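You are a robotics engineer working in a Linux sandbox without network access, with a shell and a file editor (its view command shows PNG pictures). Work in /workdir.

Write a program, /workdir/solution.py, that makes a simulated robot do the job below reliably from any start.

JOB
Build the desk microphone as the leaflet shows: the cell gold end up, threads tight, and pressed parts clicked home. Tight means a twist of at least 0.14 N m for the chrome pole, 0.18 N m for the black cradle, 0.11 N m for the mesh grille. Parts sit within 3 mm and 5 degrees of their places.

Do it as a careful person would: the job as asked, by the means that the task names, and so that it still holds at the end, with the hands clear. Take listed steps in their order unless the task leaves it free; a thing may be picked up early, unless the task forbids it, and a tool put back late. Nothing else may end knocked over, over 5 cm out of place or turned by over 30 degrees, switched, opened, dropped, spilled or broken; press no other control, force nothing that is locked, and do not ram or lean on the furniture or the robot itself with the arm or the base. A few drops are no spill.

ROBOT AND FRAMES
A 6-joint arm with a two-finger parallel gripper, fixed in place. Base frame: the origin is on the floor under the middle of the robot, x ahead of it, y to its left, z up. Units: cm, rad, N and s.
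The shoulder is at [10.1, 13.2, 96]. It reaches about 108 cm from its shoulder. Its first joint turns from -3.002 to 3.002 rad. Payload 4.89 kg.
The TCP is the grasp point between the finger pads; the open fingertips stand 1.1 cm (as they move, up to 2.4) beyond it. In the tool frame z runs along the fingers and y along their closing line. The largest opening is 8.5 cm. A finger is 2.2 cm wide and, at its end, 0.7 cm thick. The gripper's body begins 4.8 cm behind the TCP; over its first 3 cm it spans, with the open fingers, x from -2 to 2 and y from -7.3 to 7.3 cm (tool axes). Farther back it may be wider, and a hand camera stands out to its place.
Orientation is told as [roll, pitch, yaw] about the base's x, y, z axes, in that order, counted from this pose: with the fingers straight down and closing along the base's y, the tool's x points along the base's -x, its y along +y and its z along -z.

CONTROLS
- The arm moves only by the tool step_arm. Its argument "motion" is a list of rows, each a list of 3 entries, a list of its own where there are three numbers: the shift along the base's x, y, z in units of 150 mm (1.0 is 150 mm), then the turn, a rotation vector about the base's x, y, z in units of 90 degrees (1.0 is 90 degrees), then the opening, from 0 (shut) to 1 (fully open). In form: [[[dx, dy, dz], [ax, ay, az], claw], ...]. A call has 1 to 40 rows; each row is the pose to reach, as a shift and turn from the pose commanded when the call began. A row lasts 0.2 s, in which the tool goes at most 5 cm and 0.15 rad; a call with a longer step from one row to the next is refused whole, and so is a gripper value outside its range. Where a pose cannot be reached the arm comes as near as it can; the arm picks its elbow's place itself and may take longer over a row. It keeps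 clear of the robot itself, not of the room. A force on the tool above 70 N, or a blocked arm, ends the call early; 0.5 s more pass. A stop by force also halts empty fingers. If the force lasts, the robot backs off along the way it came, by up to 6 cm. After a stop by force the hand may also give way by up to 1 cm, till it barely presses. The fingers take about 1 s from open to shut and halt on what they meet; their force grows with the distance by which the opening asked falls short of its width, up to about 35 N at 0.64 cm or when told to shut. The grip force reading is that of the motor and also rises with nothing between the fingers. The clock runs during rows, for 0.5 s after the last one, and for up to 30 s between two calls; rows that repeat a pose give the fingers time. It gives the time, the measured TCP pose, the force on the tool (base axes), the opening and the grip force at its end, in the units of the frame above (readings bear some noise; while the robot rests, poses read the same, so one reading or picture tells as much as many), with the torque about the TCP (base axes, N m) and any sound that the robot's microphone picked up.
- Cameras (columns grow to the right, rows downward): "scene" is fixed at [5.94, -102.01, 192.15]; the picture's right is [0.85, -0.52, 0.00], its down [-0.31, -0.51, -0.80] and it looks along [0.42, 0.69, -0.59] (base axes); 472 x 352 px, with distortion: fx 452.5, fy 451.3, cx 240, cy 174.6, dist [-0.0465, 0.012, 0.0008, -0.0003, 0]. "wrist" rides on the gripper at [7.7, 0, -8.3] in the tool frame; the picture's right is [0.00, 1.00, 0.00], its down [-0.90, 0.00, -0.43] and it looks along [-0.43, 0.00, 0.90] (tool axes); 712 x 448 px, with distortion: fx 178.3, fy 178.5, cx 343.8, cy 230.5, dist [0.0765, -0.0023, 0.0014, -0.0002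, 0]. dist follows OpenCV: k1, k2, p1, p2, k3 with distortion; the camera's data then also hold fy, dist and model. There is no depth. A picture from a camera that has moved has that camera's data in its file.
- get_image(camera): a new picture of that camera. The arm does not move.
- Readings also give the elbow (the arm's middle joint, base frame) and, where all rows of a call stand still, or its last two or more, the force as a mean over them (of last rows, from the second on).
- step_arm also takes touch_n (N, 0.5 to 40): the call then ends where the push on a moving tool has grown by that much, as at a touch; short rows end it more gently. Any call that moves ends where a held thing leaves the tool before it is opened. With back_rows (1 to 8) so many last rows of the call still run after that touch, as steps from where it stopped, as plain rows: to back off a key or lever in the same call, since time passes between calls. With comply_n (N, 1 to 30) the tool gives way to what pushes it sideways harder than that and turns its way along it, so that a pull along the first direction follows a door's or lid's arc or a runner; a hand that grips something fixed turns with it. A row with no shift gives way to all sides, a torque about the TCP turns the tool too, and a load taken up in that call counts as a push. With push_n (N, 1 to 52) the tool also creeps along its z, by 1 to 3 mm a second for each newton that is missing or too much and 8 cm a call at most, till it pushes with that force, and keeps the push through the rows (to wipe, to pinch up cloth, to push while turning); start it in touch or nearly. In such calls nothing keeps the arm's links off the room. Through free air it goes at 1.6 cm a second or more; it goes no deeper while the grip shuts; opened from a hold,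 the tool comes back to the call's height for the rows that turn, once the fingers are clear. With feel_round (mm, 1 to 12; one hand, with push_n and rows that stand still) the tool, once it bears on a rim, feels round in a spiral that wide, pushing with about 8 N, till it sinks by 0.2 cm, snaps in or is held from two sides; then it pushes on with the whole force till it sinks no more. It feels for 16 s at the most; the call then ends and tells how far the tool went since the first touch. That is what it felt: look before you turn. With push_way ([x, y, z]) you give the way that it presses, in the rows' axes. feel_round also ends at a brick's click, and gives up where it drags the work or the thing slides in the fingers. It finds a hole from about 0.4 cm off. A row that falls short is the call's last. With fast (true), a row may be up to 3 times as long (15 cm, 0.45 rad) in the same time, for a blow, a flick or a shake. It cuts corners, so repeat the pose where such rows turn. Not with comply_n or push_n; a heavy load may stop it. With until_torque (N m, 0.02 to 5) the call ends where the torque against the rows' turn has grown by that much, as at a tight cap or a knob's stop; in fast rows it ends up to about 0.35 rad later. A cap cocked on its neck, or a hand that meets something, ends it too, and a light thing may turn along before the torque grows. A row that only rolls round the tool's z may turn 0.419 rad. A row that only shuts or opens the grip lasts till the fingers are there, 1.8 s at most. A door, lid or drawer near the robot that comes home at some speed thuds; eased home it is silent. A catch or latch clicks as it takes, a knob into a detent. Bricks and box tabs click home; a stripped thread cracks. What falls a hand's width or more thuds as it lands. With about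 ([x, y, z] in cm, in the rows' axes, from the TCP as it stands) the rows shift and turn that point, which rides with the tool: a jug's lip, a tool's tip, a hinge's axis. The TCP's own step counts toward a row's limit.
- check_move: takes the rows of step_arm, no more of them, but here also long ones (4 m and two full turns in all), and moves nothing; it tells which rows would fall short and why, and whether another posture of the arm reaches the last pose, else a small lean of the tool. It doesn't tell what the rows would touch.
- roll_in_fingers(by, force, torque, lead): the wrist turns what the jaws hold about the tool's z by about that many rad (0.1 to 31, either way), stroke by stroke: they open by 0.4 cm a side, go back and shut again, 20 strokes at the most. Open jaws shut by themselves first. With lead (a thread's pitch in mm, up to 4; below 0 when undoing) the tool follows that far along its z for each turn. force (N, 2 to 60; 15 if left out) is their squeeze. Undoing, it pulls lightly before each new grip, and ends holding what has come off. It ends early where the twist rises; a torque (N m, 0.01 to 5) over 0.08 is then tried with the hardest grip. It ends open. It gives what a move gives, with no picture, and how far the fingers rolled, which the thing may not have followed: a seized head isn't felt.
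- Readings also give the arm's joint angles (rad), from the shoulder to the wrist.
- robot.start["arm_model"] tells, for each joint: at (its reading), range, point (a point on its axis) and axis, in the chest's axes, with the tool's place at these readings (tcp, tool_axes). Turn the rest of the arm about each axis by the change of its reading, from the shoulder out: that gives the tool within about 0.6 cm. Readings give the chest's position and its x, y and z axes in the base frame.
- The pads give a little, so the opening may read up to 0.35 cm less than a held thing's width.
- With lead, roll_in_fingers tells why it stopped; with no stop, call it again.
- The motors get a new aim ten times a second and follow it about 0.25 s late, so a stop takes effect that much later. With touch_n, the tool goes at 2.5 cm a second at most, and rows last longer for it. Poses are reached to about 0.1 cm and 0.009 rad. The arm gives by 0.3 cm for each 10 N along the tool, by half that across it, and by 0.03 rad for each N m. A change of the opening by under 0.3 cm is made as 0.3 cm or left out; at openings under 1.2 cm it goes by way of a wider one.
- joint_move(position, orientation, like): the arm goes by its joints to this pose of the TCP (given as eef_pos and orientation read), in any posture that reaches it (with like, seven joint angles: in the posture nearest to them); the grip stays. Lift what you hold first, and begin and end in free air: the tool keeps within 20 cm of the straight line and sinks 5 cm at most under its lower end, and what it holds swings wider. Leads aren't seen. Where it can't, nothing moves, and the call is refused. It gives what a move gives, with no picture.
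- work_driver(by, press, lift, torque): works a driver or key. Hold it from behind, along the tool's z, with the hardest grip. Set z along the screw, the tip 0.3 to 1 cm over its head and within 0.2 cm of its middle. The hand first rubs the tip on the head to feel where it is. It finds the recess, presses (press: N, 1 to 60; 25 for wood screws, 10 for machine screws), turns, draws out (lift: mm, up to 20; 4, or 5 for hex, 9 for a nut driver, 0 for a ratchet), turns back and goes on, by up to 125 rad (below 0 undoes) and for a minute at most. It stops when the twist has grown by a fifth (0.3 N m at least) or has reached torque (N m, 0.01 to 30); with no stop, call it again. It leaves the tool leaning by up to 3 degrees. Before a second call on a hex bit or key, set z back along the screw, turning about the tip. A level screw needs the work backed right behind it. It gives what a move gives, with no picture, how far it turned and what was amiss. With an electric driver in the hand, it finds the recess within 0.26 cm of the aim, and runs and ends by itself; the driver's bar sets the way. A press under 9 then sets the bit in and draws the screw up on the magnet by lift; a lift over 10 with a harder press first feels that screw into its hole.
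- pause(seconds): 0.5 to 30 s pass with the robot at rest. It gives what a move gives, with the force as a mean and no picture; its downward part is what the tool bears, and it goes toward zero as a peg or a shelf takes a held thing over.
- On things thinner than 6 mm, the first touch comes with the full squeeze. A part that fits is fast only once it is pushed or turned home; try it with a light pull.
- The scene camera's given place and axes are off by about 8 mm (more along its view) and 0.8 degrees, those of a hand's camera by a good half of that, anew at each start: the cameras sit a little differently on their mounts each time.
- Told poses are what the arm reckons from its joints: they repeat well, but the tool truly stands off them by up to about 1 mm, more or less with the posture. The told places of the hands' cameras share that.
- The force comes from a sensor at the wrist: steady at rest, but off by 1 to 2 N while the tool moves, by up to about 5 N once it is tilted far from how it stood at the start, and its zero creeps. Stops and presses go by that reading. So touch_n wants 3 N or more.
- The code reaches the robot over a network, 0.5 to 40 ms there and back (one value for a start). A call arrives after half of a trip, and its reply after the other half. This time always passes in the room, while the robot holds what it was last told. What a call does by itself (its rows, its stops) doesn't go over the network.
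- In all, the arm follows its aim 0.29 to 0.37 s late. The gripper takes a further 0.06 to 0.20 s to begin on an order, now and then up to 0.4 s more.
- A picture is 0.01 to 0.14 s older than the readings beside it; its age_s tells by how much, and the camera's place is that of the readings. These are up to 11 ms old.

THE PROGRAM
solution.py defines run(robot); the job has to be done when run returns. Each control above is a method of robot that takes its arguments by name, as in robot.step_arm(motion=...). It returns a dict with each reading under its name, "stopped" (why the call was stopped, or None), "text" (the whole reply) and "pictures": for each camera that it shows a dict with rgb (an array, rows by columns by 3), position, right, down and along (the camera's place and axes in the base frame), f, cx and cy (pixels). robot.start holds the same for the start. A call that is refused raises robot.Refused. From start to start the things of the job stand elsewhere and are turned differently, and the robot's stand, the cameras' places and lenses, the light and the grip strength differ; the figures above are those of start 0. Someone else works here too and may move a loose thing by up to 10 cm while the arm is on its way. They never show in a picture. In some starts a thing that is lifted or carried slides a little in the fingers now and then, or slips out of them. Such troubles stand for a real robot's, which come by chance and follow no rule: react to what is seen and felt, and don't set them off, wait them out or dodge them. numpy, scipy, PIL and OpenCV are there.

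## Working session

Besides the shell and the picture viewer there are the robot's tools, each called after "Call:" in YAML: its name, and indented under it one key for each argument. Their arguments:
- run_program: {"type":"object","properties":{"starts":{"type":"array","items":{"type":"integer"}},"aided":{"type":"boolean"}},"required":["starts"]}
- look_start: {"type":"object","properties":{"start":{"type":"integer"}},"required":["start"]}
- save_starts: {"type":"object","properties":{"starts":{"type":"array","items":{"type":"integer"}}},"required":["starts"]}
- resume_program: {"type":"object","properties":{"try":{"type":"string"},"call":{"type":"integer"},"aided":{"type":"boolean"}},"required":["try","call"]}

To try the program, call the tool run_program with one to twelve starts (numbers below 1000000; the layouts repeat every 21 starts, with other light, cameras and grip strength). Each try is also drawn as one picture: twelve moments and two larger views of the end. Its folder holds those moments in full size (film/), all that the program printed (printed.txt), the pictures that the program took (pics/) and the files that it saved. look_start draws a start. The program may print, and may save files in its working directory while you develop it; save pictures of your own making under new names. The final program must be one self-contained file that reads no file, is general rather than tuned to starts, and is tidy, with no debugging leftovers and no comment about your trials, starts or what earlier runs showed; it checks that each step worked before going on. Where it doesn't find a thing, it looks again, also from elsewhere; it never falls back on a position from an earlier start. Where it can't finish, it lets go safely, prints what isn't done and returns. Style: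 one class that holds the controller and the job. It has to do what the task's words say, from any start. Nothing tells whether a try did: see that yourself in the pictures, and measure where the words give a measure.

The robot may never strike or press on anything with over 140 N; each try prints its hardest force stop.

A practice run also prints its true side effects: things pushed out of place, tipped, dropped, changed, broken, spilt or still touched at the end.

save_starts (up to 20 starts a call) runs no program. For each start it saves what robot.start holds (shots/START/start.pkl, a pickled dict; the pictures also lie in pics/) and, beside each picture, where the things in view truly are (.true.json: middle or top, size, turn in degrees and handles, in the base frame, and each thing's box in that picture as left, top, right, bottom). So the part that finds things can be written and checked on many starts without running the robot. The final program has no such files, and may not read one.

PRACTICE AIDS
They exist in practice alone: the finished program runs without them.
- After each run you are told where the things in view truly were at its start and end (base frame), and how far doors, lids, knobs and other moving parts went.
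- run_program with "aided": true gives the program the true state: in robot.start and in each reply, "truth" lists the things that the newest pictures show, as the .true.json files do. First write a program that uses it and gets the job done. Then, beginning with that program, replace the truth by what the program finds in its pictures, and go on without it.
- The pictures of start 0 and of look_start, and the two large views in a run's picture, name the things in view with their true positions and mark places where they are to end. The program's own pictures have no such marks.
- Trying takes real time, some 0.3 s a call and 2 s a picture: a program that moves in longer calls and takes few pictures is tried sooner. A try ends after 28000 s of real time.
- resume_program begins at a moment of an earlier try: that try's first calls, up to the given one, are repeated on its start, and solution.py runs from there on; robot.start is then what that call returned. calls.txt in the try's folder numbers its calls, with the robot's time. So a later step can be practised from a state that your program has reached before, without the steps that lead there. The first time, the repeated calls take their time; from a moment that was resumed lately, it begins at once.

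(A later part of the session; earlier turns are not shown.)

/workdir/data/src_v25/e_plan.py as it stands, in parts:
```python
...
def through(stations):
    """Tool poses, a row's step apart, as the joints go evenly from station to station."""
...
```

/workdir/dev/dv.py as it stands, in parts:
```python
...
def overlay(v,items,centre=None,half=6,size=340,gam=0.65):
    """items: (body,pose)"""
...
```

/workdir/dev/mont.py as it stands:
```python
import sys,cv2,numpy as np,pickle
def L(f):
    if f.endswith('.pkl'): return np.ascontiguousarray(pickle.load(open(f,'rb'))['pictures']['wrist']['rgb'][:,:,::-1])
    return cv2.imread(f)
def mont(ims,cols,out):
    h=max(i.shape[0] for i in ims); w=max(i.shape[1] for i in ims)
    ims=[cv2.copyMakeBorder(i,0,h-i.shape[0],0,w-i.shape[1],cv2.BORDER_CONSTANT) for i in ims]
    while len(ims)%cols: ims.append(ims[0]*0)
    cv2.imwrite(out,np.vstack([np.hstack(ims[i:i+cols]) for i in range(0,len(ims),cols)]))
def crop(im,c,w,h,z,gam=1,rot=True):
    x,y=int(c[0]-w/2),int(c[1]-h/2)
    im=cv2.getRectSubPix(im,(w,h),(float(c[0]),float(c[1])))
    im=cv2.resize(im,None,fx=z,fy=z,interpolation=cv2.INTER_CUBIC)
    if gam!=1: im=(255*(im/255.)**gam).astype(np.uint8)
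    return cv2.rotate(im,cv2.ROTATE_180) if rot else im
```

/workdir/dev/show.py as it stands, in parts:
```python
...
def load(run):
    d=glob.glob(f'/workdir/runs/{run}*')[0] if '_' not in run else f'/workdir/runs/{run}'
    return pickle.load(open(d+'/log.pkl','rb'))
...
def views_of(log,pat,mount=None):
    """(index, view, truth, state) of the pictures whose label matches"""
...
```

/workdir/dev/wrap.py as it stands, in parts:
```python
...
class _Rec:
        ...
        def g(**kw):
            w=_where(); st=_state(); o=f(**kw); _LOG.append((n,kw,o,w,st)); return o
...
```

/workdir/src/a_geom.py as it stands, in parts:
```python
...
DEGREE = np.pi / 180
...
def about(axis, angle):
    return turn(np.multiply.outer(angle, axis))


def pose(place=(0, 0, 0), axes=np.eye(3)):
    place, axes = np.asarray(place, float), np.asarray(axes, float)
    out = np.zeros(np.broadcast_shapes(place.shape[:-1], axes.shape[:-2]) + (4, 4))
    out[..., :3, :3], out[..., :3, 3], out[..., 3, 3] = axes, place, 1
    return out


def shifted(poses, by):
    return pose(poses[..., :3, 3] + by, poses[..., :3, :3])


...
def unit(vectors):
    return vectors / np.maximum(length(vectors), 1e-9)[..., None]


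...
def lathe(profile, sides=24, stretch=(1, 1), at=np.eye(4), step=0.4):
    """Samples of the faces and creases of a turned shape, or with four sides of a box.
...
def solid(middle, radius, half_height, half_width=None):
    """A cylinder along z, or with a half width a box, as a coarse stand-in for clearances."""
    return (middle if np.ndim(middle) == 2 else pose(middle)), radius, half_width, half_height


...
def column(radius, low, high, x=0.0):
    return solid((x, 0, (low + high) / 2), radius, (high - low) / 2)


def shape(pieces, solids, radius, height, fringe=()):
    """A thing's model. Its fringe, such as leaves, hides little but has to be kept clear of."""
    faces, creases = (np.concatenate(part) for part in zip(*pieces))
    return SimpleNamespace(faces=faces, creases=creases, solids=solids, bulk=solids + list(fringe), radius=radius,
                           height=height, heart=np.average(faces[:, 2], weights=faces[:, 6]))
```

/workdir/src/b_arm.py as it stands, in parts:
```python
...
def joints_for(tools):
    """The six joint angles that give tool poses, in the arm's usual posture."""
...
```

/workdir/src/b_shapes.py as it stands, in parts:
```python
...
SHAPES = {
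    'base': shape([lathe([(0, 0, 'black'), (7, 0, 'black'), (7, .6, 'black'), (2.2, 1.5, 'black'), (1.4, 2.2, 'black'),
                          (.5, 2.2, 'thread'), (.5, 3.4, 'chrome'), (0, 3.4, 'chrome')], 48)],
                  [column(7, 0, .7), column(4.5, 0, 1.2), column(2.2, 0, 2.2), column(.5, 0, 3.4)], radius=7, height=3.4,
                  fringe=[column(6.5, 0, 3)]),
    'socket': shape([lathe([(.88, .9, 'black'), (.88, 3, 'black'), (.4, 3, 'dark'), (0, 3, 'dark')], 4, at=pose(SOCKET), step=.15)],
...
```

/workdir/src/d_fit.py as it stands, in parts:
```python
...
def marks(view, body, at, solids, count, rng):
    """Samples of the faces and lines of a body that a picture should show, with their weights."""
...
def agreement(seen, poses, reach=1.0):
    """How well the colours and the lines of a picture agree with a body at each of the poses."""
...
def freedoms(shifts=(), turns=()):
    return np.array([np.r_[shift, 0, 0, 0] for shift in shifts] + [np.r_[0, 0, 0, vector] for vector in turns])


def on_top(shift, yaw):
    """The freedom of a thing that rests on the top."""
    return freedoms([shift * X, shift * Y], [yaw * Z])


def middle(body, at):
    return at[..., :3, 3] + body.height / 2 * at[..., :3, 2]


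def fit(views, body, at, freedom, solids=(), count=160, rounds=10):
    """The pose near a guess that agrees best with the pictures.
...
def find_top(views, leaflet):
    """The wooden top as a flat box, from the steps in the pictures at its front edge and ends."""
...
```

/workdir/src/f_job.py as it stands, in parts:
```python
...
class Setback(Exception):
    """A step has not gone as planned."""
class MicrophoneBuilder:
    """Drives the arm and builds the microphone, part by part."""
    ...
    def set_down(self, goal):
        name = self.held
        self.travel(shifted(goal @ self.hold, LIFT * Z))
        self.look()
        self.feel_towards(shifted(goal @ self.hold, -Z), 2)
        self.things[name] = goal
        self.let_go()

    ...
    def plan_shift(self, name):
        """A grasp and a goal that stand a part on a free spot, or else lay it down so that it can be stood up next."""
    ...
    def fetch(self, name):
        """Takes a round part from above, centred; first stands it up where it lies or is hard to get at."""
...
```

```bash
cd /workdir/dev; cat slides.py; OMP_NUM_THREADS=1 python slides.py 026; cat t25.py; cat t26.py
```

```text
"""slides.py RUN... : true in-hand motion of held parts, and things moved by themselves"""
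from show import *
for run in [os.path.basename(d) for a in sys.argv[1:] for d in sorted(glob.glob(f'/workdir/runs/{a}*'))]:
    log=load(run); k=0; prev={}; ref=None; last=None; carried=0
    for n,kw,o,w,st in log:
        if n not in('get_image','step_arm'): continue
        k+=1
        if n!='step_arm': continue
        T=truth_of(o); tool=tool_of(o); held=st.get('held'); lab='/'.join(w).replace('assemble','')[-34:]
        for nm,t in T.items():
            c=np.array(t['centre'])
            if nm in prev and nm!=held and length(c-prev[nm][0])>.4 and not (nm in st['built']):
                print(run,k,lab,'MOVED',nm,prev[nm][0],c,'tilt',prev[nm][1],t['tilt'],'tcp',tool[:3,3],extra(o))
        if held and held in T and last is not None and held in prev and 'screw' not in lab and 'press' not in lab:
            a=(prev[held][0]-last[:3,3])@last[:3,:3]; b=(np.array(T[held]['centre'])-tool[:3,3])@tool[:3,:3]
            if length((b-a)[[0,2]])>.25: print(run,k,lab,held,'slid',np.round(10*(b-a),1),'gravity',np.round(-tool[2,:3],1),'tilt',prev[held][1],T[held]['tilt'],'w',o['opening'],extra(o))
        prev.update({nm:(np.array(t['centre']),t['tilt']) for nm,t in T.items()}); last=tool
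026_start40 54 (pole)/offer/travel pole slid [ 10.3 -10.7  59.6] gravity [ 0. -0.  1.] tilt 0 0 w 0.0 row 5: the held thing left the tool
026_start40 176 (ring)/offer ring slid [ -1.9  -0.5 -14.4] gravity [ 0. -0.  1.] tilt 8 0 w 3.04 the tool went since the first touch: [-0.33, 0.04, -1.31] | row 4: it sank and bears again, or is held from two sides
026_start40 277 (barrel)/fetch/take/close_on/grip MOVED barrel [82.2 41.9 81.9] [82.6 42.1 81.9] tilt 90 90 tcp [82.5  42.2  83.13] 
026_start40 356 (cell)/let_go/grip MOVED cell [89.7 10.9 98.4] [89.7 10.9 98. ] tilt 0 0 tcp [ 89.87  10.95 102.  ] 
026_start40 495 (grille)/offer/travel grille slid [-0.2  0.2 18.2] gravity [ 0. -0.  1.] tilt 0 0 w 4.23 
026_start40 502 (grille)/offer MOVED base [89.8 11.  81.7] [89.5 10.7 81.7] tilt 0 0 tcp [ 89.63  10.72 102.9 ] the tool went since the first touch: [-0.18, -0.28, -0.01]
026_start41 63 (pole)/offer MOVED base [80.2 16.9 81.7] [79.8 16.8 81.7] tilt 0 0 tcp [79.86 16.75 87.81] the tool went since the first touch: [-0.31, -0.15, -0.03]
026_start43 249 barrel)/fetch/set_down/let_go/grip MOVED barrel [84.9 29.5 81.9] [84.3 29.2 81.9] tilt 90 90 tcp [85.27 28.93 82.94] 
026_start44 43 survey/tour/travel MOVED pole [ 86.5 -23.5  83.9] [ 90.8 -25.7  82.3] tilt 0 72 tcp [ 89.95 -29.27  86.25] stops so far: 1 | row 4: the arm was blocked (arm near the robot's body)
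026_start44 43 survey/tour/travel MOVED shield [ 76.6 -22.6  92.1] [ 77.  -25.6  92. ] tilt 0 17 tcp [ 89.95 -29.27  86.25] stops so far: 1 | row 4: the arm was blocked (arm near the robot's body)
026_start44 43 survey/tour/travel MOVED pens [100.1 -20.   84.9] [101.8 -21.7  84.9] tilt 0 0 tcp [ 89.95 -29.27  86.25] stops so far: 1 | row 4: the arm was blocked (arm near the robot's body)
026_start45 56 (pole)/offer/travel pole slid [  8.2 -17.8  59.7] gravity [ 0. -0.  1.] tilt 0 0 w 0.0 row 10: the held thing left the tool
026_start45 98 (pole)/offer/travel pole slid [15.3 -8.6 58.7] gravity [-0. -0.  1.] tilt 0 0 w 0.0 row 12: the held thing left the tool
026_start46 291 (capsule)/fetch/take/let_go/grip MOVED capsule [82.5 35.1 81.5] [83.3 34.9 81.5] tilt 0 0 tcp [82.51 34.95 82.92] 
026_start46 423 grille)/fetch/take/approach/travel MOVED grille [80.3 43.2 82.1] [86.3 50.5 82.2] tilt 90 90 tcp [79.54 45.72 87.33] 
026_start46 461 grille)/fetch/set_down/let_go/grip MOVED grille [78.  44.2 82.5] [78.3 44.  82.2] tilt 90 90 tcp [79.11 42.32 83.28] the forearm leant on something, up to 49 N | hardest press of base, trunk or arm so far: 49 N
026_start46 568 _shield/take/close_on/feel_towards MOVED shield [ 78.8 -16.2  92.1] [ 88.9 -14.4  81.9] tilt 0 98 tcp [ 79.97 -15.82  86.02] hardest press of base, trunk or arm so far: 49 N
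026_start46 568 _shield/take/close_on/feel_towards MOVED block [ 78.9 -11.   81.1] [ 78.5 -10.8  81.1] tilt 0 0 tcp [ 79.97 -15.82  86.02] hardest press of base, trunk or arm so far: 49 N
026_start47 53 (pole)/fetch/take/glide pole slid [-0.3 -0.1 30.3] gravity [0. 0. 1.] tilt 0 1 w 2.16 
026_start47 56 (pole)/offer/settle/glide pole slid [-0.5 -0.1 -2.6] gravity [-0.  0.  1.] tilt 0 0 w 2.16 
026_start47 57 (pole)/offer/settle/glide pole slid [ -0.5  -0.1 -16.1] gravity [-0.  0.  1.] tilt 0 0 w 2.16 
026_start48 58 (pole)/offer/travel pole slid [-0.5  3.1 36.5] gravity [-0. -0.  1.] tilt 1 8 w 1.02 row 7: the held thing left the tool
026_start48 59 back_off/grip MOVED pole [79.4 19.6 86.3] [79.2 19.1 86.2] tilt 8 0 tcp [79.58 20.   91.04] 
026_start48 60 survey/tour/travel MOVED pole [79.2 19.1 86.2] [58.4 17.7  1.1] tilt 0 90 tcp [ 74.88  27.75 106.87] heard: thud, thud
026_start49 132 (ring)/fetch/take/approach/travel MOVED ring [ 94.9 -24.3  80.4] [ 87.5 -26.4  80.4] tilt 0 0 tcp [ 94.6  -24.83  84.91] 
026_start50 109 (ring)/fetch/take/approach/travel MOVED ring [ 71.9 -12.5  80.4] [ 73.7 -17.6  80.4] tilt 0 0 tcp [ 71.85 -12.3   84.77] 
026_start50 155 (ring)/offer ring slid [ 0.9 -0.5 -7.2] gravity [ 0. -0.  1.] tilt 4 0 w 3.08 the tool went since the first touch: [0.02, -0.04, -0.63] | row 4: it sank and bears again, or is held from two sides
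026_start51 289 (barrel)/offer/travel barrel slid [0.4 0.1 4.4] gravity [-0. -0.  1.] tilt 0 0 w 3.76 
026_start51 290 (barrel)/offer/travel barrel slid [-0.4  0.1  5.9] gravity [ 0. -0.  1.] tilt 0 0 w 3.76 
026_start51 526 (shield)/fetch_shield/take/glide shield slid [ 3.4 -0.9  5.3] gravity [0.6 0.  0.8] tilt 0 0 w 1.56 
from show import *
for run in sys.argv[1:]:
    log=load(run)
    for v in views_of(log,'(take|offer|set_down)/look'):
        st=v.st
        if not st['held']: continue
        n=st['held']; b=SHAPES[n]; t=v.truth.get(n)
        across, closing, along = v.tool[:3, :3].T
        g=v.tool@np.linalg.inv(st['hold'])
        f=fit([v],b,g,freedoms([.2 * across, .2 * along, .03 * closing], [.04 * closing]),count=400,rounds=12)
        R=v.tool[:3,:3]
        print(run,v.k,v.label[-22:],n,'true slide',np.round(10*(t['centre']-middle(b,g))@R,1),'tilt',t['tilt'],'fit',np.round(10*(middle(b,f.at)-middle(b,g))@R,1),'%.1fdeg'%(rotation_between(g,f.at)[0]@closing/DEGREE),'col %.2f lin %.2f'%(f.colour,f.lines))
from show import *
for run,ks in (('026_start44',(39,41,42)),('026_start46',(458,460,611))):
    log=load(run);k=0
    for n,kw,o,w,st in log:
        if n in('get_image','step_arm'): k+=1
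        if n=='step_arm' and k in ks:
            t=tool_of(o); print(run,k,o['joint angles'],joints_for(t),'elbow',o['elbow'],'z',t[:3,2]); print('   ',extra(o)[:420])
            B=arm_at(joints_for(t))[1]
            for nm,at in st['things'].items():
                d=distance(placed(SHAPES[nm].bulk,at),B)-ARM_RADIUS
                if d.min()<5: print('   ',nm,d.min().round(1),d.argmin(),B[d.argmin()])
            print('    table',(B[:,2]-80-ARM_RADIUS).min().round(1),B[:,2].argmin(),B[B[:,2].argmin()])
```

```bash
cd /workdir/dev; for r in 41 42 49 44; do echo == $r; OMP_NUM_THREADS=1 python show.py 026_start$r "setback" | cut -c1-170; done; OMP_NUM_THREADS=1 python t26.py | cut -c1-460
```

```text
== 41
115 (ring)/fetch/take/approach/travel SETBACK ('there is no clear way',)
136 (ring)/fetch/take/approach/travel SETBACK ('there is no clear way',)
157 (ring)/fetch/take/approach/travel SETBACK ('there is no clear way',)
== 42
36 (pole)/fetch/set_down/travel SETBACK ('there is no clear way',)
78 (pole)/fetch/set_down/travel SETBACK ('there is no clear way',)
119 (pole)/fetch/set_down/travel SETBACK ('there is no clear way',)
== 49
133 (ring)/fetch/take/confirm SETBACK ('the ring is not where it was',)
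343 (cell)/fetch/set_down/travel SETBACK ('there is no clear way',)
380 (cell)/fetch/set_down/travel SETBACK ('there is no clear way',)
418 (cell)/fetch/set_down/travel SETBACK ('there is no clear way',)
== 44
42 (pole)/fetch/take/approach/travel SETBACK ('a move was refused: row 1 steps farther than a row can; nothing moved',)
43 survey/tour/travel SETBACK ("stopped in row 4: the arm was blocked (arm near the robot's body); the commanded pose is now the measured one",)
43 survey/tour/travel SETBACK ('there is no clear way',)
026_start44 39 [-0.166, 1.127, 0.0, 1.087, 2.564, 2.672, -1.955] [-0.17  1.13  1.09  2.57  2.67 -1.96] elbow [43.99, -5.7, 114.2] z [ 0.01 -0.91 -0.42]
    row 14: touch
    leaflet 3.6 20 [86.32 -8.91 89.86]
    base 2.4 12 [75.14  2.01 89.95]
    shield 4.3 7 [ 74.48 -13.29  90.64]
    block 3.8 7 [ 74.48 -13.29  90.64]
    cell 3.7 7 [ 74.48 -13.29  90.64]
    table 5.3 20 [86.32 -8.91 89.86]
026_start44 41 [-0.147, 1.108, 0.0, 1.096, 2.52, 2.679, -1.915] [-0.15  1.11  1.1   2.52  2.68 -1.92] elbow [43.71, -4.9, 114.99] z [ 0.01 -0.91 -0.42]
    out of reach, approached as far as the arm can: row 2 (row 2: the arm would meet the robot's body; short by 1.0 cm and 0.0 rad)
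    leaflet 4.0 20 [86.25 -7.41 90.59]
    base 3.5 12 [74.9   3.32 91.08]
    shield 4.6 7 [ 74.55 -11.99  91.7 ]
    block 4.9 7 [ 74.55 -11.99  91.7 ]
    table 6.0 20 [86.25 -7.41 90.59]
026_start44 42 [-0.148, 1.1, 0.0, 1.096, 2.512, 2.679, -1.916] [-0.15  1.1   1.1   2.52  2.68 -1.92] elbow [43.58, -4.89, 115.29] z [ 0.01 -0.91 -0.42]
    out of reach, approached as far as the arm can: row 1 (row 1: the arm would meet the robot's body; short by 1.8 cm and 0.0 rad)
    leaflet 4.2 20 [86.32 -7.45 91.22]
    base 4.1 12 [74.98  3.28 91.7 ]
    shield 4.2 7 [ 74.62 -12.03  92.33]
    table 6.6 20 [86.32 -7.45 91.22]
026_start46 458 [0.225, 1.018, 0.0, 0.803, 1.651, 1.077, -1.915] [ 0.22  1.02  0.8   1.65  1.08 -1.92] elbow [41.11, 8.69, 118.3] z [-0.25  0.43 -0.87]
    
    capsule 3.8 7 [ 78.68  14.78 108.61]
    table 13.7 20 [82.4  36.09 98.25]
026_start46 460 [0.223, 1.047, 0.0, 0.824, 1.712, 1.07, -1.92] [ 0.22  1.04  0.83  1.72  1.07 -1.92] elbow [41.69, 8.8, 117.32] z [-0.24  0.44 -0.87]
    the forearm leant on something, up to 44 N | hardest press of base, trunk or arm so far: 44 N
    capsule 1.7 7 [ 78.61  14.68 105.82]
    barrel 3.6 7 [ 78.61  14.68 105.82]
    cell 3.1 7 [ 78.61  14.68 105.82]
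    table 11.0 20 [82.48 36.07 95.61]
026_start46 611 [-0.59, 1.185, 0.0, 1.129, 3.773, 0.44, -0.979] [-0.59  1.18  1.13  3.78  0.44 -0.98] elbow [39.1, -21.3, 111.98] z [ 0.86  0.52 -0.05]
    the forearm leant on something, up to 24 N | hardest press of base, trunk or arm so far: 49 N | stops so far: 1 | row 21: the arm was blocked
    books 4.4 12 [ 69.94 -26.7   83.47]
    table -1.1 12 [ 69.94 -26.7   83.47]
```

```bash
cd /workdir/dev; OMP_NUM_THREADS=1 python show.py 026_start50 "\((pole|cradle|grille)\)/(screw/roll|offer/feel|offer step)" | grep -v "^[0-9]* .*roll [0-9]* t" | cut -c1-200; for r in 50 51 43; do OMP_NUM_THREADS=1 python show.py 026_start$r "^\(\w+\) fit" | cut -c1-200; done
```

```text
59 (pole)/offer/feel_towards 20 touch_n=4 t160 [79.55  3.2  87.88] q6 -2.80 F [0.2, 0.3, -1.5] Tz 0.0 w 2.16 row 11: touch
60 (pole)/screw/roll 29 push_n=6 until_torque=0.16 t167 [79.51  3.18 87.83] q6 -0.92 F [-3.1, 2.2, 4.7] Tz 0.02 w 2.16 
61 (pole)/screw/roll 29 push_n=6 until_torque=0.16 t173 [79.55  3.19 87.79] q6 0.97 F [-3.5, 1.8, 4.6] Tz 0.01 w 2.16 
62 (pole)/screw/roll 28 push_n=6 until_torque=0.16 t179 [79.58  3.18 87.74] q6 2.80 F [0.6, 2.3, 4.2] Tz 0.0 w 2.16 
64 (pole)/screw/roll 8  t183 [79.52  3.15 87.54] q6 0.82 F [-0.1, 0.7, 0.9] Tz -0.03 w 3.87 
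65 (pole)/screw/roll 8  t185 [79.53  3.13 87.54] q6 -1.15 F [0.0, 0.1, 0.5] Tz -0.02 w 3.87 
66 (pole)/screw/roll 7  t188 [79.54  3.13 87.53] q6 -2.80 F [0.0, 0.3, 0.5] Tz -0.02 w 3.87 
69 (pole)/screw/roll 29 push_n=6 until_torque=0.16 t197 [79.51  3.18 87.67] q6 -0.90 F [-5.7, 0.0, 5.8] Tz 0.01 w 2.2 
70 (pole)/screw/roll 29 push_n=6 until_torque=0.16 t203 [79.54  3.27 87.62] q6 0.98 F [-2.7, 1.8, 5.0] Tz 0.0 w 2.2 
71 (pole)/screw/roll 28 push_n=6 until_torque=0.16 t210 [79.61  3.18 87.58] q6 2.79 F [1.5, 1.2, 5.5] Tz -0.02 w 2.2 
73 (pole)/screw/roll 8  t213 [79.57  3.17 87.27] q6 0.70 F [0.1, 0.1, 0.6] Tz 0.0 w 3.87 
74 (pole)/screw/roll 7  t215 [79.58  3.17 87.28] q6 -1.04 F [0.5, -0.3, 0.9] Tz -0.03 w 3.87 
75 (pole)/screw/roll 7  t217 [79.59  3.18 87.28] q6 -2.80 F [0.1, 0.8, 0.7] Tz -0.02 w 3.87 
80 (pole)/screw/roll 29 push_n=6 until_torque=0.16 t230 [79.47  3.09 87.52] q6 -0.91 F [-5.6, 1.3, 6.0] Tz -0.01 w 2.2 
81 (pole)/screw/roll 29 push_n=6 until_torque=0.16 t236 [79.51  3.29 87.49] q6 0.98 F [-4.1, 4.2, 5.7] Tz -0.02 w 2.2 
82 (pole)/screw/roll 28 push_n=6 until_torque=0.16 t242 [79.68  3.19 87.44] q6 2.80 F [1.7, 2.1, 6.2] Tz 0.0 w 2.2 
84 (pole)/screw/roll 8  t246 [79.64  3.12 87.15] q6 0.70 F [-0.4, 0.4, 0.8] Tz -0.02 w 3.87 
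85 (pole)/screw/roll 7  t248 [79.63  3.13 87.15] q6 -1.04 F [0.1, 0.3, 0.8] Tz -0.02 w 3.87 
86 (pole)/screw/roll 7  t250 [79.64  3.15 87.16] q6 -2.79 F [-0.1, 0.0, 0.7] Tz -0.03 w 3.87 
91 (pole)/screw/roll 29 push_n=6 until_torque=0.16 t262 [79.52  3.17 87.33] q6 -0.94 F [-2.2, 0.8, 6.4] Tz 0.01 w 2.16 
92 (pole)/screw/roll 29 push_n=6 until_torque=0.16 t269 [79.55  3.2  87.28] q6 0.94 F [-3.8, 2.7, 6.8] Tz 0.01 w 2.16 
93 (pole)/screw/roll 29 push_n=6 until_torque=0.16 t275 [79.6   3.16 87.24] q6 2.81 F [1.1, 1.8, 6.5] Tz -0.03 w 2.16 
95 (pole)/screw/roll 8  t279 [79.55  3.11 86.92] q6 0.83 F [-0.3, 0.6, 0.2] Tz -0.02 w 3.87 
96 (pole)/screw/roll 8  t281 [79.57  3.15 86.95] q6 -1.15 F [-0.2, 0.5, 0.5] Tz -0.01 w 3.87 
97 (pole)/screw/roll 7  t283 [79.57  3.12 86.92] q6 -2.80 F [-0.3, 0.0, 0.4] Tz -0.01 w 3.87 
100 (pole)/screw/roll 29 push_n=6 until_torque=0.16 t292 [79.55  3.16 87.22] q6 -0.91 F [-1.4, 0.4, 6.3] Tz 0.0 w 2.16 
101 (pole)/screw/roll 29 push_n=6 until_torque=0.16 t296 [79.56  3.18 87.2 ] q6 -0.22 F [0.1, 0.6, 1.0] Tz -0.22 w 2.16 row 11: the torque grew by the amount asked
184 (cradle)/offer/feel_towards 19 touch_n=4 t484 [79.57  3.13 93.25] q6 -2.80 F [-1.1, 2.2, 0.2] Tz 0.0 w 4.75 row 9: touch
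185 (cradle)/screw/roll 29 push_n=6 until_torque=0.24 t490 [79.59  3.14 93.14] q6 -0.92 F [-3.8, 3.5, 4.8] Tz 0.0 w 4.75 
186 (cradle)/screw/roll 29 push_n=6 until_torque=0.24 t496 [79.58  3.12 93.09] q6 0.98 F [-2.3, 4.0, 4.1] Tz 0.03 w 4.75 
187 (cradle)/screw/roll 28 push_n=6 until_torque=0.24 t503 [79.57  3.14 93.02] q6 2.80 F [-2.4, 3.3, 6.0] Tz 0.01 w 4.75 
189 (cradle)/screw/roll 8  t506 [79.63  3.08 92.81] q6 0.82 F [-0.2, 0.2, 0.8] Tz -0.01 w 6.56 
190 (cradle)/screw/roll 8  t509 [79.64  3.06 92.79] q6 -1.16 F [-0.4, 0.3, 0.0] Tz -0.02 w 6.56 
191 (cradle)/screw/roll 7  t511 [79.64  3.06 92.78] q6 -2.81 F [0.1, 0.2, -0.1] Tz 0.0 w 6.56 
194 (cradle)/screw/roll 29 push_n=6 until_torque=0.24 t520 [79.54  3.11 92.98] q6 -0.91 F [-4.9, 1.2, 5.0] Tz 0.01 w 4.73 
195 (cradle)/screw/roll 29 push_n=6 until_torque=0.24 t527 [79.57  3.23 92.93] q6 0.99 F [-3.4, 5.2, 5.3] Tz 0.01 w 4.73 
196 (cradle)/screw/roll 28 push_n=6 until_torque=0.24 t533 [79.67  3.18 92.89] q6 2.80 F [0.7, 2.1, 5.9] Tz 0.01 w 4.73 
198 (cradle)/screw/roll 8  t537 [79.6   3.08 92.61] q6 0.82 F [0.1, -0.3, 0.3] Tz -0.01 w 6.51 
199 (cradle)/screw/roll 8  t539 [79.6   3.08 92.62] q6 -1.15 F [0.2, 0.2, 0.7] Tz -0.01 w 6.51 
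200 (cradle)/screw/roll 7  t541 [79.62  3.08 92.62] q6 -2.80 F [-0.4, 0.0, 0.7] Tz -0.01 w 6.51 
203 (cradle)/screw/roll 29 push_n=6 until_torque=0.24 t551 [79.58  3.13 92.87] q6 -0.91 F [-1.6, 0.8, 6.9] Tz 0.02 w 4.8 
204 (cradle)/screw/roll 29 push_n=6 until_torque=0.24 t558 [79.6   3.17 92.81] q6 0.98 F [-1.7, 3.4, 4.7] Tz 0.0 w 4.8 
205 (cradle)/screw/roll 28 push_n=6 until_torque=0.24 t564 [79.61  3.15 92.77] q6 2.80 F [0.4, 2.7, 5.1] Tz 0.02 w 4.8 
207 (cradle)/screw/roll 8  t568 [79.6   3.06 92.53] q6 0.82 F [-0.2, -0.1, 1.1] Tz -0.02 w 6.56 
208 (cradle)/screw/roll 8  t570 [79.61  3.07 92.55] q6 -1.16 F [-0.1, 0.4, 0.4] Tz -0.03 w 6.56 
209 (cradle)/screw/roll 7  t572 [79.61  3.07 92.52] q6 -2.81 F [0.1, 0.4, 0.2] Tz -0.03 w 6.56 
212 (cradle)/screw/roll 29 push_n=6 until_torque=0.24 t582 [79.58  3.12 92.76] q6 -0.91 F [0.1, 0.1, 4.5] Tz 0.03 w 4.8 
213 (cradle)/screw/roll 29 push_n=6 until_torque=0.24 t588 [79.58  3.13 92.71] q6 0.98 F [0.5, 0.7, 6.7] Tz 0.01 w 4.8 
214 (cradle)/screw/roll 28 push_n=6 until_torque=0.24 t594 [79.6   3.12 92.67] q6 2.80 F [0.2, -0.3, 5.8] Tz 0.02 w 4.8 
216 (cradle)/screw/roll 8  t598 [79.58  3.07 92.46] q6 0.82 F [0.1, 0.0, 0.8] Tz -0.03 w 6.56 
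217 (cradle)/screw/roll 8  t601 [79.55  3.05 92.45] q6 -1.16 F [0.4, 0.3, 0.6] Tz -0.03 w 6.56 
218 (cradle)/screw/roll 7  t603 [79.58  3.07 92.45] q6 -2.81 F [0.4, 0.2, 1.0] Tz -0.03 w 6.56 
223 (cradle)/screw/roll 29 push_n=6 until_torque=0.24 t616 [79.64  3.18 92.71] q6 -0.91 F [-1.0, 0.0, 6.1] Tz 0.0 w 4.75 
224 (cradle)/screw/roll 29 push_n=6 until_torque=0.24 t621 [79.64  3.1  92.68] q6 0.47 F [-0.1, 0.4, 1.4] Tz -0.21 w 4.75 row 21: the torque grew by the amount asked
375 (grille)/offer/feel_towards 38 touch_n=4 t968 [ 79.64   3.07 101.1 ] q6 -2.79 F [0.3, 0.0, 1.1] Tz -0.01 w 4.16 row 32: touch
376 (grille)/screw/roll 29 push_n=6 until_torque=0.15 t974 [ 79.56   3.11 101.08] q6 -0.91 F [-0.2, 0.5, 5.4] Tz 0.01 w 4.16 
377 (grille)/screw/roll 29 push_n=6 until_torque=0.15 t981 [ 79.58   3.12 101.05] q6 0.98 F [-1.2, 3.0, 5.8] Tz -0.02 w 4.16 
378 (grille)/screw/roll 28 push_n=6 until_torque=0.15 t987 [ 79.62   3.13 101.02] q6 2.80 F [-0.6, 1.6, 5.8] Tz -0.01 w 4.16 
380 (grille)/screw/roll 8  t991 [ 79.6    3.03 100.82] q6 0.69 F [0.4, -0.2, 1.3] Tz -0.02 w 6.07 
381 (grille)/screw/roll 7  t993 [ 79.6    3.05 100.82] q6 -1.05 F [0.2, -0.6, 1.4] Tz -0.01 w 6.07 
382 (grille)/screw/roll 7  t995 [ 79.61   3.05 100.79] q6 -2.81 F [0.2, 0.3, 0.6] Tz -0.03 w 6.07 
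387 (grille)/screw/roll 29 push_n=6 until_torque=0.15 t1008 [ 79.62   3.16 100.95] q6 -0.93 F [0.3, 0.9, 5.1] Tz 0.01 w 4.29 
388 (grille)/screw/roll 29 push_n=6 until_torque=0.15 t1014 [ 79.63   3.07 100.96] q6 0.94 F [-0.1, 0.1, 5.1] Tz 0.02 w 4.29 
389 (grille)/screw/roll 29 push_n=6 until_torque=0.15 t1021 [ 79.56   3.09 100.92] q6 2.80 F [-0.4, 0.7, 6.8] Tz 0.0 w 4.29 
391 (grille)/screw/roll 8  t1025 [ 79.6    3.09 100.59] q6 0.83 F [0.1, -0.5, 0.8] Tz -0.01 w 6.07 
392 (grille)/screw/roll 8  t1027 [ 79.6    3.1  100.59] q6 -1.15 F [-0.3, -0.4, 1.0] Tz -0.02 w 6.07 
393 (grille)/screw/roll 7  t1029 [ 79.58   3.1  100.62] q6 -2.80 F [0.1, -0.2, 0.8] Tz -0.02 w 6.07 
398 (grille)/screw/roll 29 push_n=6 until_torque=0.15 t1042 [ 79.58   3.11 100.9 ] q6 -0.91 F [-0.6, 0.8, 4.0] Tz -0.02 w 4.29 
399 (grille)/screw/roll 29 push_n=6 until_torque=0.15 t1048 [ 79.64   3.13 100.89] q6 0.98 F [-1.3, 2.1, 6.3] Tz -0.01 w 4.29 
400 (grille)/screw/roll 28 push_n=6 until_torque=0.15 t1054 [ 79.65   3.14 100.86] q6 2.79 F [-1.3, 1.2, 6.6] Tz -0.01 w 4.29 
402 (grille)/screw/roll 8  t1058 [ 79.68   3.1  100.69] q6 0.70 F [0.1, -0.8, 0.3] Tz -0.03 w 5.96 
403 (grille)/screw/roll 7  t1060 [ 79.69   3.09 100.69] q6 -1.05 F [0.3, -0.5, 1.5] Tz -0.02 w 6.01 
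404 (grille)/screw/roll 7  t1062 [ 79.7    3.11 100.68] q6 -2.80 F [1.2, -0.3, 1.0] Tz -0.03 w 6.01 
409 (grille)/screw/roll 29 push_n=6 until_torque=0.15 t1075 [ 79.6    3.1  100.87] q6 -0.93 F [1.2, 0.2, 2.1] Tz -0.16 w 4.16 row 28: the torque grew by the amount asked
108 (pole) FIT pole moved [ 0.   0.  -1.5] 0.0deg err [-0.2  0.2 -2. ] tilt 0 col 2.08 lin 0.40 area 981
163 (ring) FIT ring moved [0.  0.  1.3] 0.0deg err [ 0.2 -0.3  0.8] tilt 0 col 2.80 lin 0.59 area 1978
231 (cradle) FIT cradle moved [ 0.  0. -0.] 0.0deg err [-0.1 -0.1 -0. ] tilt 0 col 2.81 lin 0.40 area 6035
276 (barrel) FIT barrel moved [0.  0.  0.6] 0.0deg err [-0.  -0.3  0.6] tilt 0 col 1.62 lin 0.48 area 3913
304 (cell) FIT cell moved [0.  0.  1.6] 0.0deg err [ 0.4 -0.1  1.6] tilt 0 col 2.53 lin 0.54 area 682
336 (capsule) FIT capsule moved [0.  0.  2.3] 0.0deg err [ 0.2 -0.1  2.3] tilt 0 col 2.39 lin 0.62 area 2441
416 (grille) FIT grille moved [0.  0.  2.4] 0.0deg err [ 0.1 -0.6  1.4] tilt 0 col 2.25 lin 0.51 area 4820
469 (shield) FIT shield moved [ 0.   0.  -9.5] 0.0deg err [ -1.1   0.3 -11. ] tilt 0 col 2.79 lin 0.40 area 8102
119 (pole) FIT pole moved [ 0.   0.  -0.9] 0.0deg err [ 1.4  1.8 -1.4] tilt 0 col 2.12 lin 0.42 area 846
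164 (ring) FIT ring moved [0.  0.  0.8] 0.0deg err [0.9 0.8 0.3] tilt 0 col 2.74 lin 0.59 area 1665
243 (cradle) FIT cradle moved [0.  0.  0.5] 0.0deg err [0.2 0.8 0.5] tilt 0 col 2.73 lin 0.42 area 5016
356 (barrel) FIT barrel moved [ 0.   0.  -0.1] 0.0deg err [-0.2 -0.2 -0.1] tilt 0 col 1.65 lin 0.52 area 3189
388 (cell) FIT cell moved [0.  0.  2.3] 0.0deg err [1.3 1.6 2.3] tilt 0 col 2.72 lin 0.47 area 576
417 (capsule) FIT capsule moved [0.  0.  2.4] 0.0deg err [-0.  -0.4  2.4] tilt 0 col 2.14 lin 0.58 area 2061
495 (grille) FIT grille moved [0.  0.  1.6] 0.0deg err [1.1 0.9 0.6] tilt 0 col 2.19 lin 0.50 area 4127
542 (shield) FIT shield moved [  0.    0.  -11.4] 0.0deg err [  0.7   1.  -12.9] tilt 0 col 2.75 lin 0.38 area 6716
133 (pole) FIT pole moved [ 0.   0.  -1.6] 0.0deg err [ 0.8 -0.3 -2.1] tilt 0 col 2.07 lin 0.39 area 1076
163 (ring) FIT ring moved [0.  0.  1.2] 0.0deg err [0.9 0.4 0.7] tilt 0 col 2.80 lin 0.58 area 2164
236 (cradle) FIT cradle moved [ 0.   0.  -0.8] 0.0deg err [ 0.8  0.1 -0.8] tilt 0 col 2.80 lin 0.37 area 6638
295 (barrel) FIT barrel moved [ 0.   0.  -2.7] 0.0deg err [ 1.6 -0.  -2.7] tilt 0 col 1.65 lin 0.46 area 4552
343 (cell) FIT cell moved [0.  0.  0.2] 0.0deg err [ 0.6 -0.1  0.2] tilt 0 col 2.79 lin 0.52 area 684
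372 (capsule) FIT capsule moved [0.  0.  1.7] 0.0deg err [ 0.4 -0.   1.7] tilt 0 col 2.38 lin 0.60 area 2652
455 (grille) FIT grille moved [0. 0. 1.] 0.0deg err [ 1.1 -0.4  0. ] tilt 0 col 2.34 lin 0.48 area 5195
```

```bash
cd /workdir/dev; cat > rb.py <<'E'
"""rebuild the builder at a setback"""
from show import *
def rebuild(run,nth=0,pat='no clear'):
    log=load(run); last=None; hits=[]
    for n,kw,o,w,st in log:
        if n in('step_arm','start'): last=o
        if n=='setback' and pat in o['text']: hits.append((last,st,w))
    last,st,w=hits[nth]
    class R: start=last
    b=MicrophoneBuilder(R); b.things=dict(st['things']); b.held,b.hold,b.built,b.mount=st['held'],st['hold'],st['built'],st['mount']
    V=views_of(log,'tour')[:8]
    at,depth,width,_=b.top=find_top(V,b.things['leaflet'])
    b.walls=[solid(at @ pose((depth + 20) * X), 20, 200, 200)] + [solid(at @ pose(side * (width + 19) * Y), 200, 200, 20) for side in (-1, 1)]
    return b
E
cat > t31.py <<'E'
from rb import *
import builtins
_route=route
def route2(start,goal,clearance,cruise):
    print('  start',start[:3,3],start[:3,2],joints_for(start),'\n  goal',goal[:3,3],goal[:3,2],joints_for(goal),'ends',clearance(np.array([start,goal])))
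    P=through([joints_for(start),joints_for(goal)]); print('  direct',clearance(P))
    for up in (3,10): print('  lifted',up,clearance(shifted(np.array([start,goal]),up*Z)))
    r=_route(start,goal,clearance,cruise); print('  ->',r is not None); raise Setback('x')
import dv; dv.route=route2
for run,name in (('026_start41','ring'),('026_start42','pole'),('026_start49','cell')):
    b=rebuild(run); print(run,name,b.things[name][:3,3],b.things[name][:3,2])
    try:
        if b.held: b.set_down(b.plan_shift(name)[1])
        else: b.fetch(name)
    except Setback as e: pass
    print({n:np.round(a[:3,3]).tolist() for n,a in b.things.items()})
E
OMP_NUM_THREADS=1 python t31.py
```

```text
026_start41 ring [ 87.5  -10.18  80.  ] [0. 0. 1.]
  start [80.19 16.89 94.09] [ 0. -0. -1.] [0.05 0.69 1.15 1.85 1.57 1.56] 
  goal [ 87.41 -10.71  84.9 ] [ 0.04  0.2  -0.98] [-0.36  0.92  0.98  1.86  1.36  1.38] ends [1.66 0.8 ]
  direct [ 0.98  2.34  3.96  4.16  2.63  1.81  1.99  0.73 -0.09  0.13  0.28  0.29  0.8 ]
  lifted 3 [4.6  0.53]
  lifted 10 [11.58  0.47]
  -> False
{'leaflet': [99.0, 18.0, 80.0], 'base': [80.0, 17.0, 80.0], 'fern': [94.0, 59.0, 80.0], 'books': [88.0, -39.0, 80.0], 'cradle': [76.0, 29.0, 80.0], 'capsule': [72.0, 48.0, 80.0], 'ring': [88.0, -10.0, 80.0], 'shield': [79.0, -6.0, 81.0], 'pen pot': [100.0, -10.0, 80.0], 'block': [79.0, -1.0, 80.0], 'barrel': [77.0, 42.0, 82.0], 'grille': [81.0, 30.0, 82.0], 'cell': [74.0, -12.0, 80.0], 'pole': [80.0, 17.0, 82.0]}
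026_start42 pole [ 91.39 -19.39  81.1 ] [-0.55  0.84  0.  ]
  start [ 89.57 -16.6   85.46] [ 0.45 -0.68 -0.57] [-0.19  1.    1.33  3.1   2.2  -2.6 ] 
  goal [ 87.7  -15.62  86.36] [ 0.53  0.22 -0.82] [-0.48  0.8   1.42  2.64  1.12 -0.77] ends [0.47 1.48]
  direct [-0.04 -0.79 -1.65 -2.73 -3.79 -4.82 -4.84 -0.41 -0.85 -1.07 -1.16 -1.06 -0.71 -0.08 -1.69 -0.74 -0.04  0.54  0.98  1.48]
  lifted 3 [0.22 1.65]
  lifted 10 [0.88 3.12]
  -> False
{'leaflet': [100.0, 19.0, 80.0], 'base': [79.0, 13.0, 80.0], 'fern': [94.0, 60.0, 80.0], 'books': [88.0, -40.0, 80.0], 'cradle': [82.0, 26.0, 80.0], 'capsule': [74.0, 26.0, 80.0], 'ring': [71.0, 0.0, 80.0], 'shield': [76.0, -10.0, 81.0], 'pen pot': [100.0, -10.0, 80.0], 'block': [76.0, -4.0, 80.0], 'barrel': [84.0, 38.0, 82.0], 'grille': [76.0, 47.0, 82.0], 'cell': [85.0, -1.0, 80.0], 'pole': [91.0, -19.0, 81.0]}
026_start49 cell [ 91.37 -14.31  80.  ] [0. 0. 1.]
  start [ 91.43 -14.06  87.36] [-0.08 -0.19 -0.98] [-0.26  1.1   0.58  1.65  1.77  1.68] 
  goal [ 89.87 -23.5   87.43] [ 0.1   0.17 -0.98] [-0.48  1.02  0.73  1.76  1.37 -1.52] ends [1.33 2.03]
  direct [ 0.71  0.32  0.21 -0.28 -0.35  0.44  0.73 -0.05 -1.24 -2.35 -2.83 -2.32 -1.92 -1.63 -1.6  -0.67  0.36  1.    1.11  1.12  0.69  0.52  0.73  1.28  2.03]
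  lifted 3 [0.44 1.09]
  lifted 10 [0.96 1.72]
  -> False
{'leaflet': [111.0, 16.0, 80.0], 'base': [88.0, 12.0, 80.0], 'fern': [104.0, 54.0, 80.0], 'books': [98.0, -45.0, 80.0], 'cradle': [88.0, 12.0, 89.0], 'capsule': [84.0, 38.0, 80.0], 'shield': [85.0, -16.0, 81.0], 'pen pot': [110.0, -15.0, 80.0], 'block': [85.0, -10.0, 80.0], 'barrel': [88.0, 12.0, 91.0], 'grille': [91.0, 29.0, 80.0], 'cell': [91.0, -14.0, 80.0], 'pole': [88.0, 12.0, 82.0], 'ring': [88.0, 12.0, 88.0]}
```

```bash
cd /workdir/dev; cat > t32.py <<'E'
from show import *
log=load('026_start50'); ims=[]
V=views_of(log,r'\(shield\)/(study|fetch_shield/take/look|offer/look)')
for v in V:
    t=v.truth['shield']; print(v.k,v.label,t)
    at=pose([*t['centre'][:2],t['foot_top_z'][0]],v.st['things']['shield'][:3,:3])
    ims.append(overlay(v,[(SHAPES['shield'],at)],at[:3,3]+3.5*Z,5,420))
cv2.imwrite('/workdir/pics/a.png',np.vstack([np.hstack(ims[:3]),np.hstack(ims[3:6])]))
E
OMP_NUM_THREADS=1 python t32.py; cat plan1.py
```

```text
445 assemble(shield)/fetch_shield/take/look {'name': 'pop shield', 'centre': [78.9, -28.1, 92.1], 'size': [1.6, 8.0, 22.7], 'yaw': -5.0, 'tilt': 0, 'foot_top_z': [80.8, 103.5]}
451 assemble(shield)/fetch_shield/take/look {'name': 'pop shield', 'centre': [78.9, -28.0, 92.2], 'size': [1.6, 8.0, 22.7], 'yaw': -5.0, 'tilt': 0, 'foot_top_z': [80.8, 103.5]}
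454 assemble(shield)/offer/look {'name': 'pop shield', 'centre': [78.9, -2.6, 96.8], 'size': [1.6, 8.0, 22.7], 'yaw': 83.0, 'tilt': 0, 'foot_top_z': [85.5, 108.2]}
465 assemble(shield)/study/look {'name': 'pop shield', 'centre': [79.1, -2.4, 93.1], 'size': [1.6, 8.0, 22.7], 'yaw': 84.0, 'tilt': 0, 'foot_top_z': [81.7, 104.4]}
467 assemble(shield)/study/look {'name': 'pop shield', 'centre': [79.1, -2.4, 93.1], 'size': [1.6, 8.0, 22.7], 'yaw': 84.0, 'tilt': 0, 'foot_top_z': [81.7, 104.4]}
469 assemble(shield)/study/look {'name': 'pop shield', 'centre': [79.1, -2.4, 93.1], 'size': [1.6, 8.0, 22.7], 'yaw': 84.0, 'tilt': 0, 'foot_top_z': [81.7, 104.4]}
from dv import *
W=poses()
class R: start={}
for s in eval(sys.argv[1]):
    P,T=survey(s); b=MicrophoneBuilder(R); b.things=dict(W[s]); L=W[s]['leaflet']
    d=table_frame(T); at=d@pose((-10.7,-15,0)); b.top=solid(at,20.7,0,69); depth,width=20.7,69
    b.walls=[solid(at @ pose((depth + 20) * X), 20, 200, 200)] + [solid(at @ pose(side * (width + 19) * Y), 200, 200, 20) for side in (-1, 1)]
    out=[]; t0=time.time()
    for n in list(PARTS)[:-1]:
        o=n[:4]
        for k in range(4):
            h=plan_centring(n,b.things[n],b.obstacles(n))
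            if h is not None: break
            p=b.plan_shift(n)
            if not p: o+=' NONE'; break
            a=b.things[n]@p[0]; c=p[1]@p[0]
            o+=' [%s %.0f/%.0f g%.1f/%.1f d%.0f]'%('up' if upright(p[1]) else 'LAY',np.degrees(np.arccos(-a[2,2])),np.degrees(np.arccos(-c[2,2])),*room_to_handle(n,np.array([b.things[n],p[1]]),p[0],b.obstacles(n)),length((c-a)[:3,3]))
            b.things[n]=p[1]
        if len(o)>4: out.append(o)
        b.built.append(n); b.put('base',b.things['base'])
    print(s,' '.join(out),'%.0fs'%(time.time()-t0),flush=True)
```

View /workdir/pics/a.png

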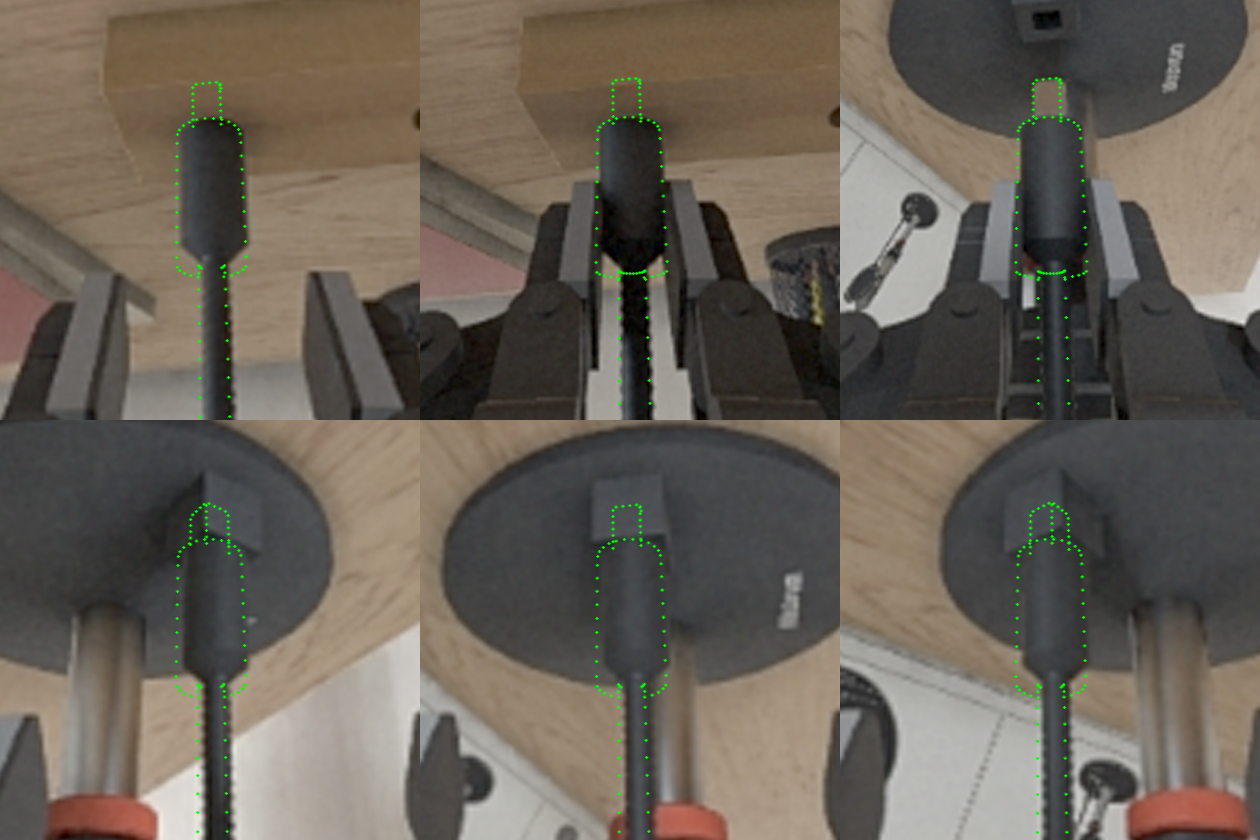

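```bash
cd /workdir/dev; cat > t33.py <<'E'
from show import *
V=[]
for r in ('026_start50','026_start51'):
    V+=views_of(load(r),r'\(shield\)/(study|fetch_shield/take/look|offer/look|fetch_shield/look_down)')
def model(top=4.35,cone=4.9,rod=.26,R=.8,disc=4,th=.38,zc=18.7):
    D=pose((0,0,zc),about(Y,np.pi/2))
    return shape([lathe([(0, 0, 'chrome'), (.35, 0, 'chrome'), (.35, 1.4, 'chrome')], 4, step=.2),
                     lathe([(.35, 1.4, 'black'), (R, 1.4, 'black'), (R, top, 'black'), (rod, cone, 'black'), (rod, 14.7, 'black')],step=.2),
                     lathe([(0, -th, 'black'), (disc, -th, 'black'), (disc, th, 'black'), (0, th, 'black')], 48, at=D)],
                    [column(.5, 0, 1.4), column(.8, 1.4, 4.4), column(.25, 4.4, 14.7), solid(D, 4, .4)],radius=.8, height=22.7)
base=model(); AT=[]
for v in V:
    t=v.truth['shield']; R=v.st['things']['shield'][:3,:3]
    yaw=(t['yaw'])*DEGREE; at=pose([*t['centre'][:2],t['foot_top_z'][0]],about(Z,yaw))
    way=middle(base,at)-v.at[:3,3]; ac=unit(np.cross(way,Z))
    AT.append(fit([v],base,at,freedoms([.08*ac]),count=500).at)
def score(b):
    s=0
    for v,at in zip(V,AT):
        c,l=agreement(marks(v,b,at,[],3000,np.random.default_rng(0)),at); s+=np.array([c,12*l])
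    return s
for k,vals in dict(top=[4.1,4.2,4.3,4.4,4.5,4.6],cone=[4.6,4.8,4.9,5,5.2],rod=[.2,.23,.26,.3],R=[.72,.76,.8,.84],disc=[3.8,3.9,4,4.1],th=[.25,.32,.38,.45],zc=[18.5,18.6,18.7,18.8]).items():
    print(k,[(x,np.round(score(model(**{k:x}))/100).tolist()) for x in vals])
b=model(4.4,4.9,.25)
for v,at in zip(V,AT):
    t=v.truth['shield']; at=pose([*t['centre'][:2],t['foot_top_z'][0]],at[:3,:3])
    f=fit([v],b,at,on_top(.3,0)); g=fit([v],b,at,freedoms([.2*Z])); print(v.label[-25:],np.round(10*(f.at-at)[:3,3],1),np.round(10*(g.at-at)[2,3],1),'%.2f %.2f'%(f.colour,f.lines))
E
OMP_NUM_THREADS=1 python t33.py
```

```text
top [(4.1, [611.0, 317.0]), (4.2, [612.0, 319.0]), (4.3, [613.0, 320.0]), (4.4, [614.0, 320.0]), (4.5, [613.0, 320.0]), (4.6, [612.0, 319.0])]
cone [(4.6, [612.0, 320.0]), (4.8, [613.0, 320.0]), (4.9, [614.0, 320.0]), (5, [613.0, 318.0]), (5.2, [613.0, 315.0])]
rod [(0.2, [573.0, 287.0]), (0.23, [594.0, 307.0]), (0.26, [614.0, 320.0]), (0.3, [627.0, 329.0])]
R [(0.72, [599.0, 317.0]), (0.76, [607.0, 319.0]), (0.8, [614.0, 320.0]), (0.84, [619.0, 320.0])]
disc [(3.8, [576.0, 310.0]), (3.9, [601.0, 315.0]), (4, [614.0, 320.0]), (4.1, [623.0, 319.0])]
th [(0.25, [525.0, 293.0]), (0.32, [606.0, 319.0]), (0.38, [614.0, 320.0]), (0.45, [605.0, 316.0])]
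zc [(18.5, [630.0, 318.0]), (18.6, [619.0, 320.0]), (18.7, [614.0, 320.0]), (18.8, [606.0, 320.0])]
tch_shield/look_down/look [-0.   0.7  0. ] -0.4 2.81 0.56
tch_shield/look_down/look [-0.3 -1.1  0. ] -0.8 2.58 0.57
d)/fetch_shield/take/look [0.4 1.1 0. ] -2.2 2.08 0.49
d)/fetch_shield/take/look [ 3.9 -0.9  0. ] -1.7 0.60 0.28
semble(shield)/offer/look [-0.6 -0.2  0. ] -4.4 2.76 0.24
semble(shield)/study/look [-3.1  3.1  0. ] -12.8 2.91 0.41
semble(shield)/study/look [-2.3 -3.6  0. ] -12.8 2.90 0.23
semble(shield)/study/look [-3.3 -1.5  0. ] -7.9 2.77 0.40
tch_shield/look_down/look [1.1 1.1 0. ] 3.4 2.79 0.47
tch_shield/look_down/look [ 0.2 -1.4  0. ] -5.0 2.64 0.54
d)/fetch_shield/take/look [0.5 1.  0. ] -1.3 1.64 0.46
d)/fetch_shield/take/look [0.1 2.  0. ] 0.5 0.03 0.36
semble(shield)/offer/look [-0.4  1.2  0. ] -0.4 2.74 0.32
semble(shield)/study/look [ 1.  -0.3  0. ] -11.9 2.91 0.42
semble(shield)/study/look [-1.3 -1.1  0. ] -0.3 2.92 0.24
semble(shield)/study/look [-1.8 -0.8  0. ] -12.7 2.88 0.38
```

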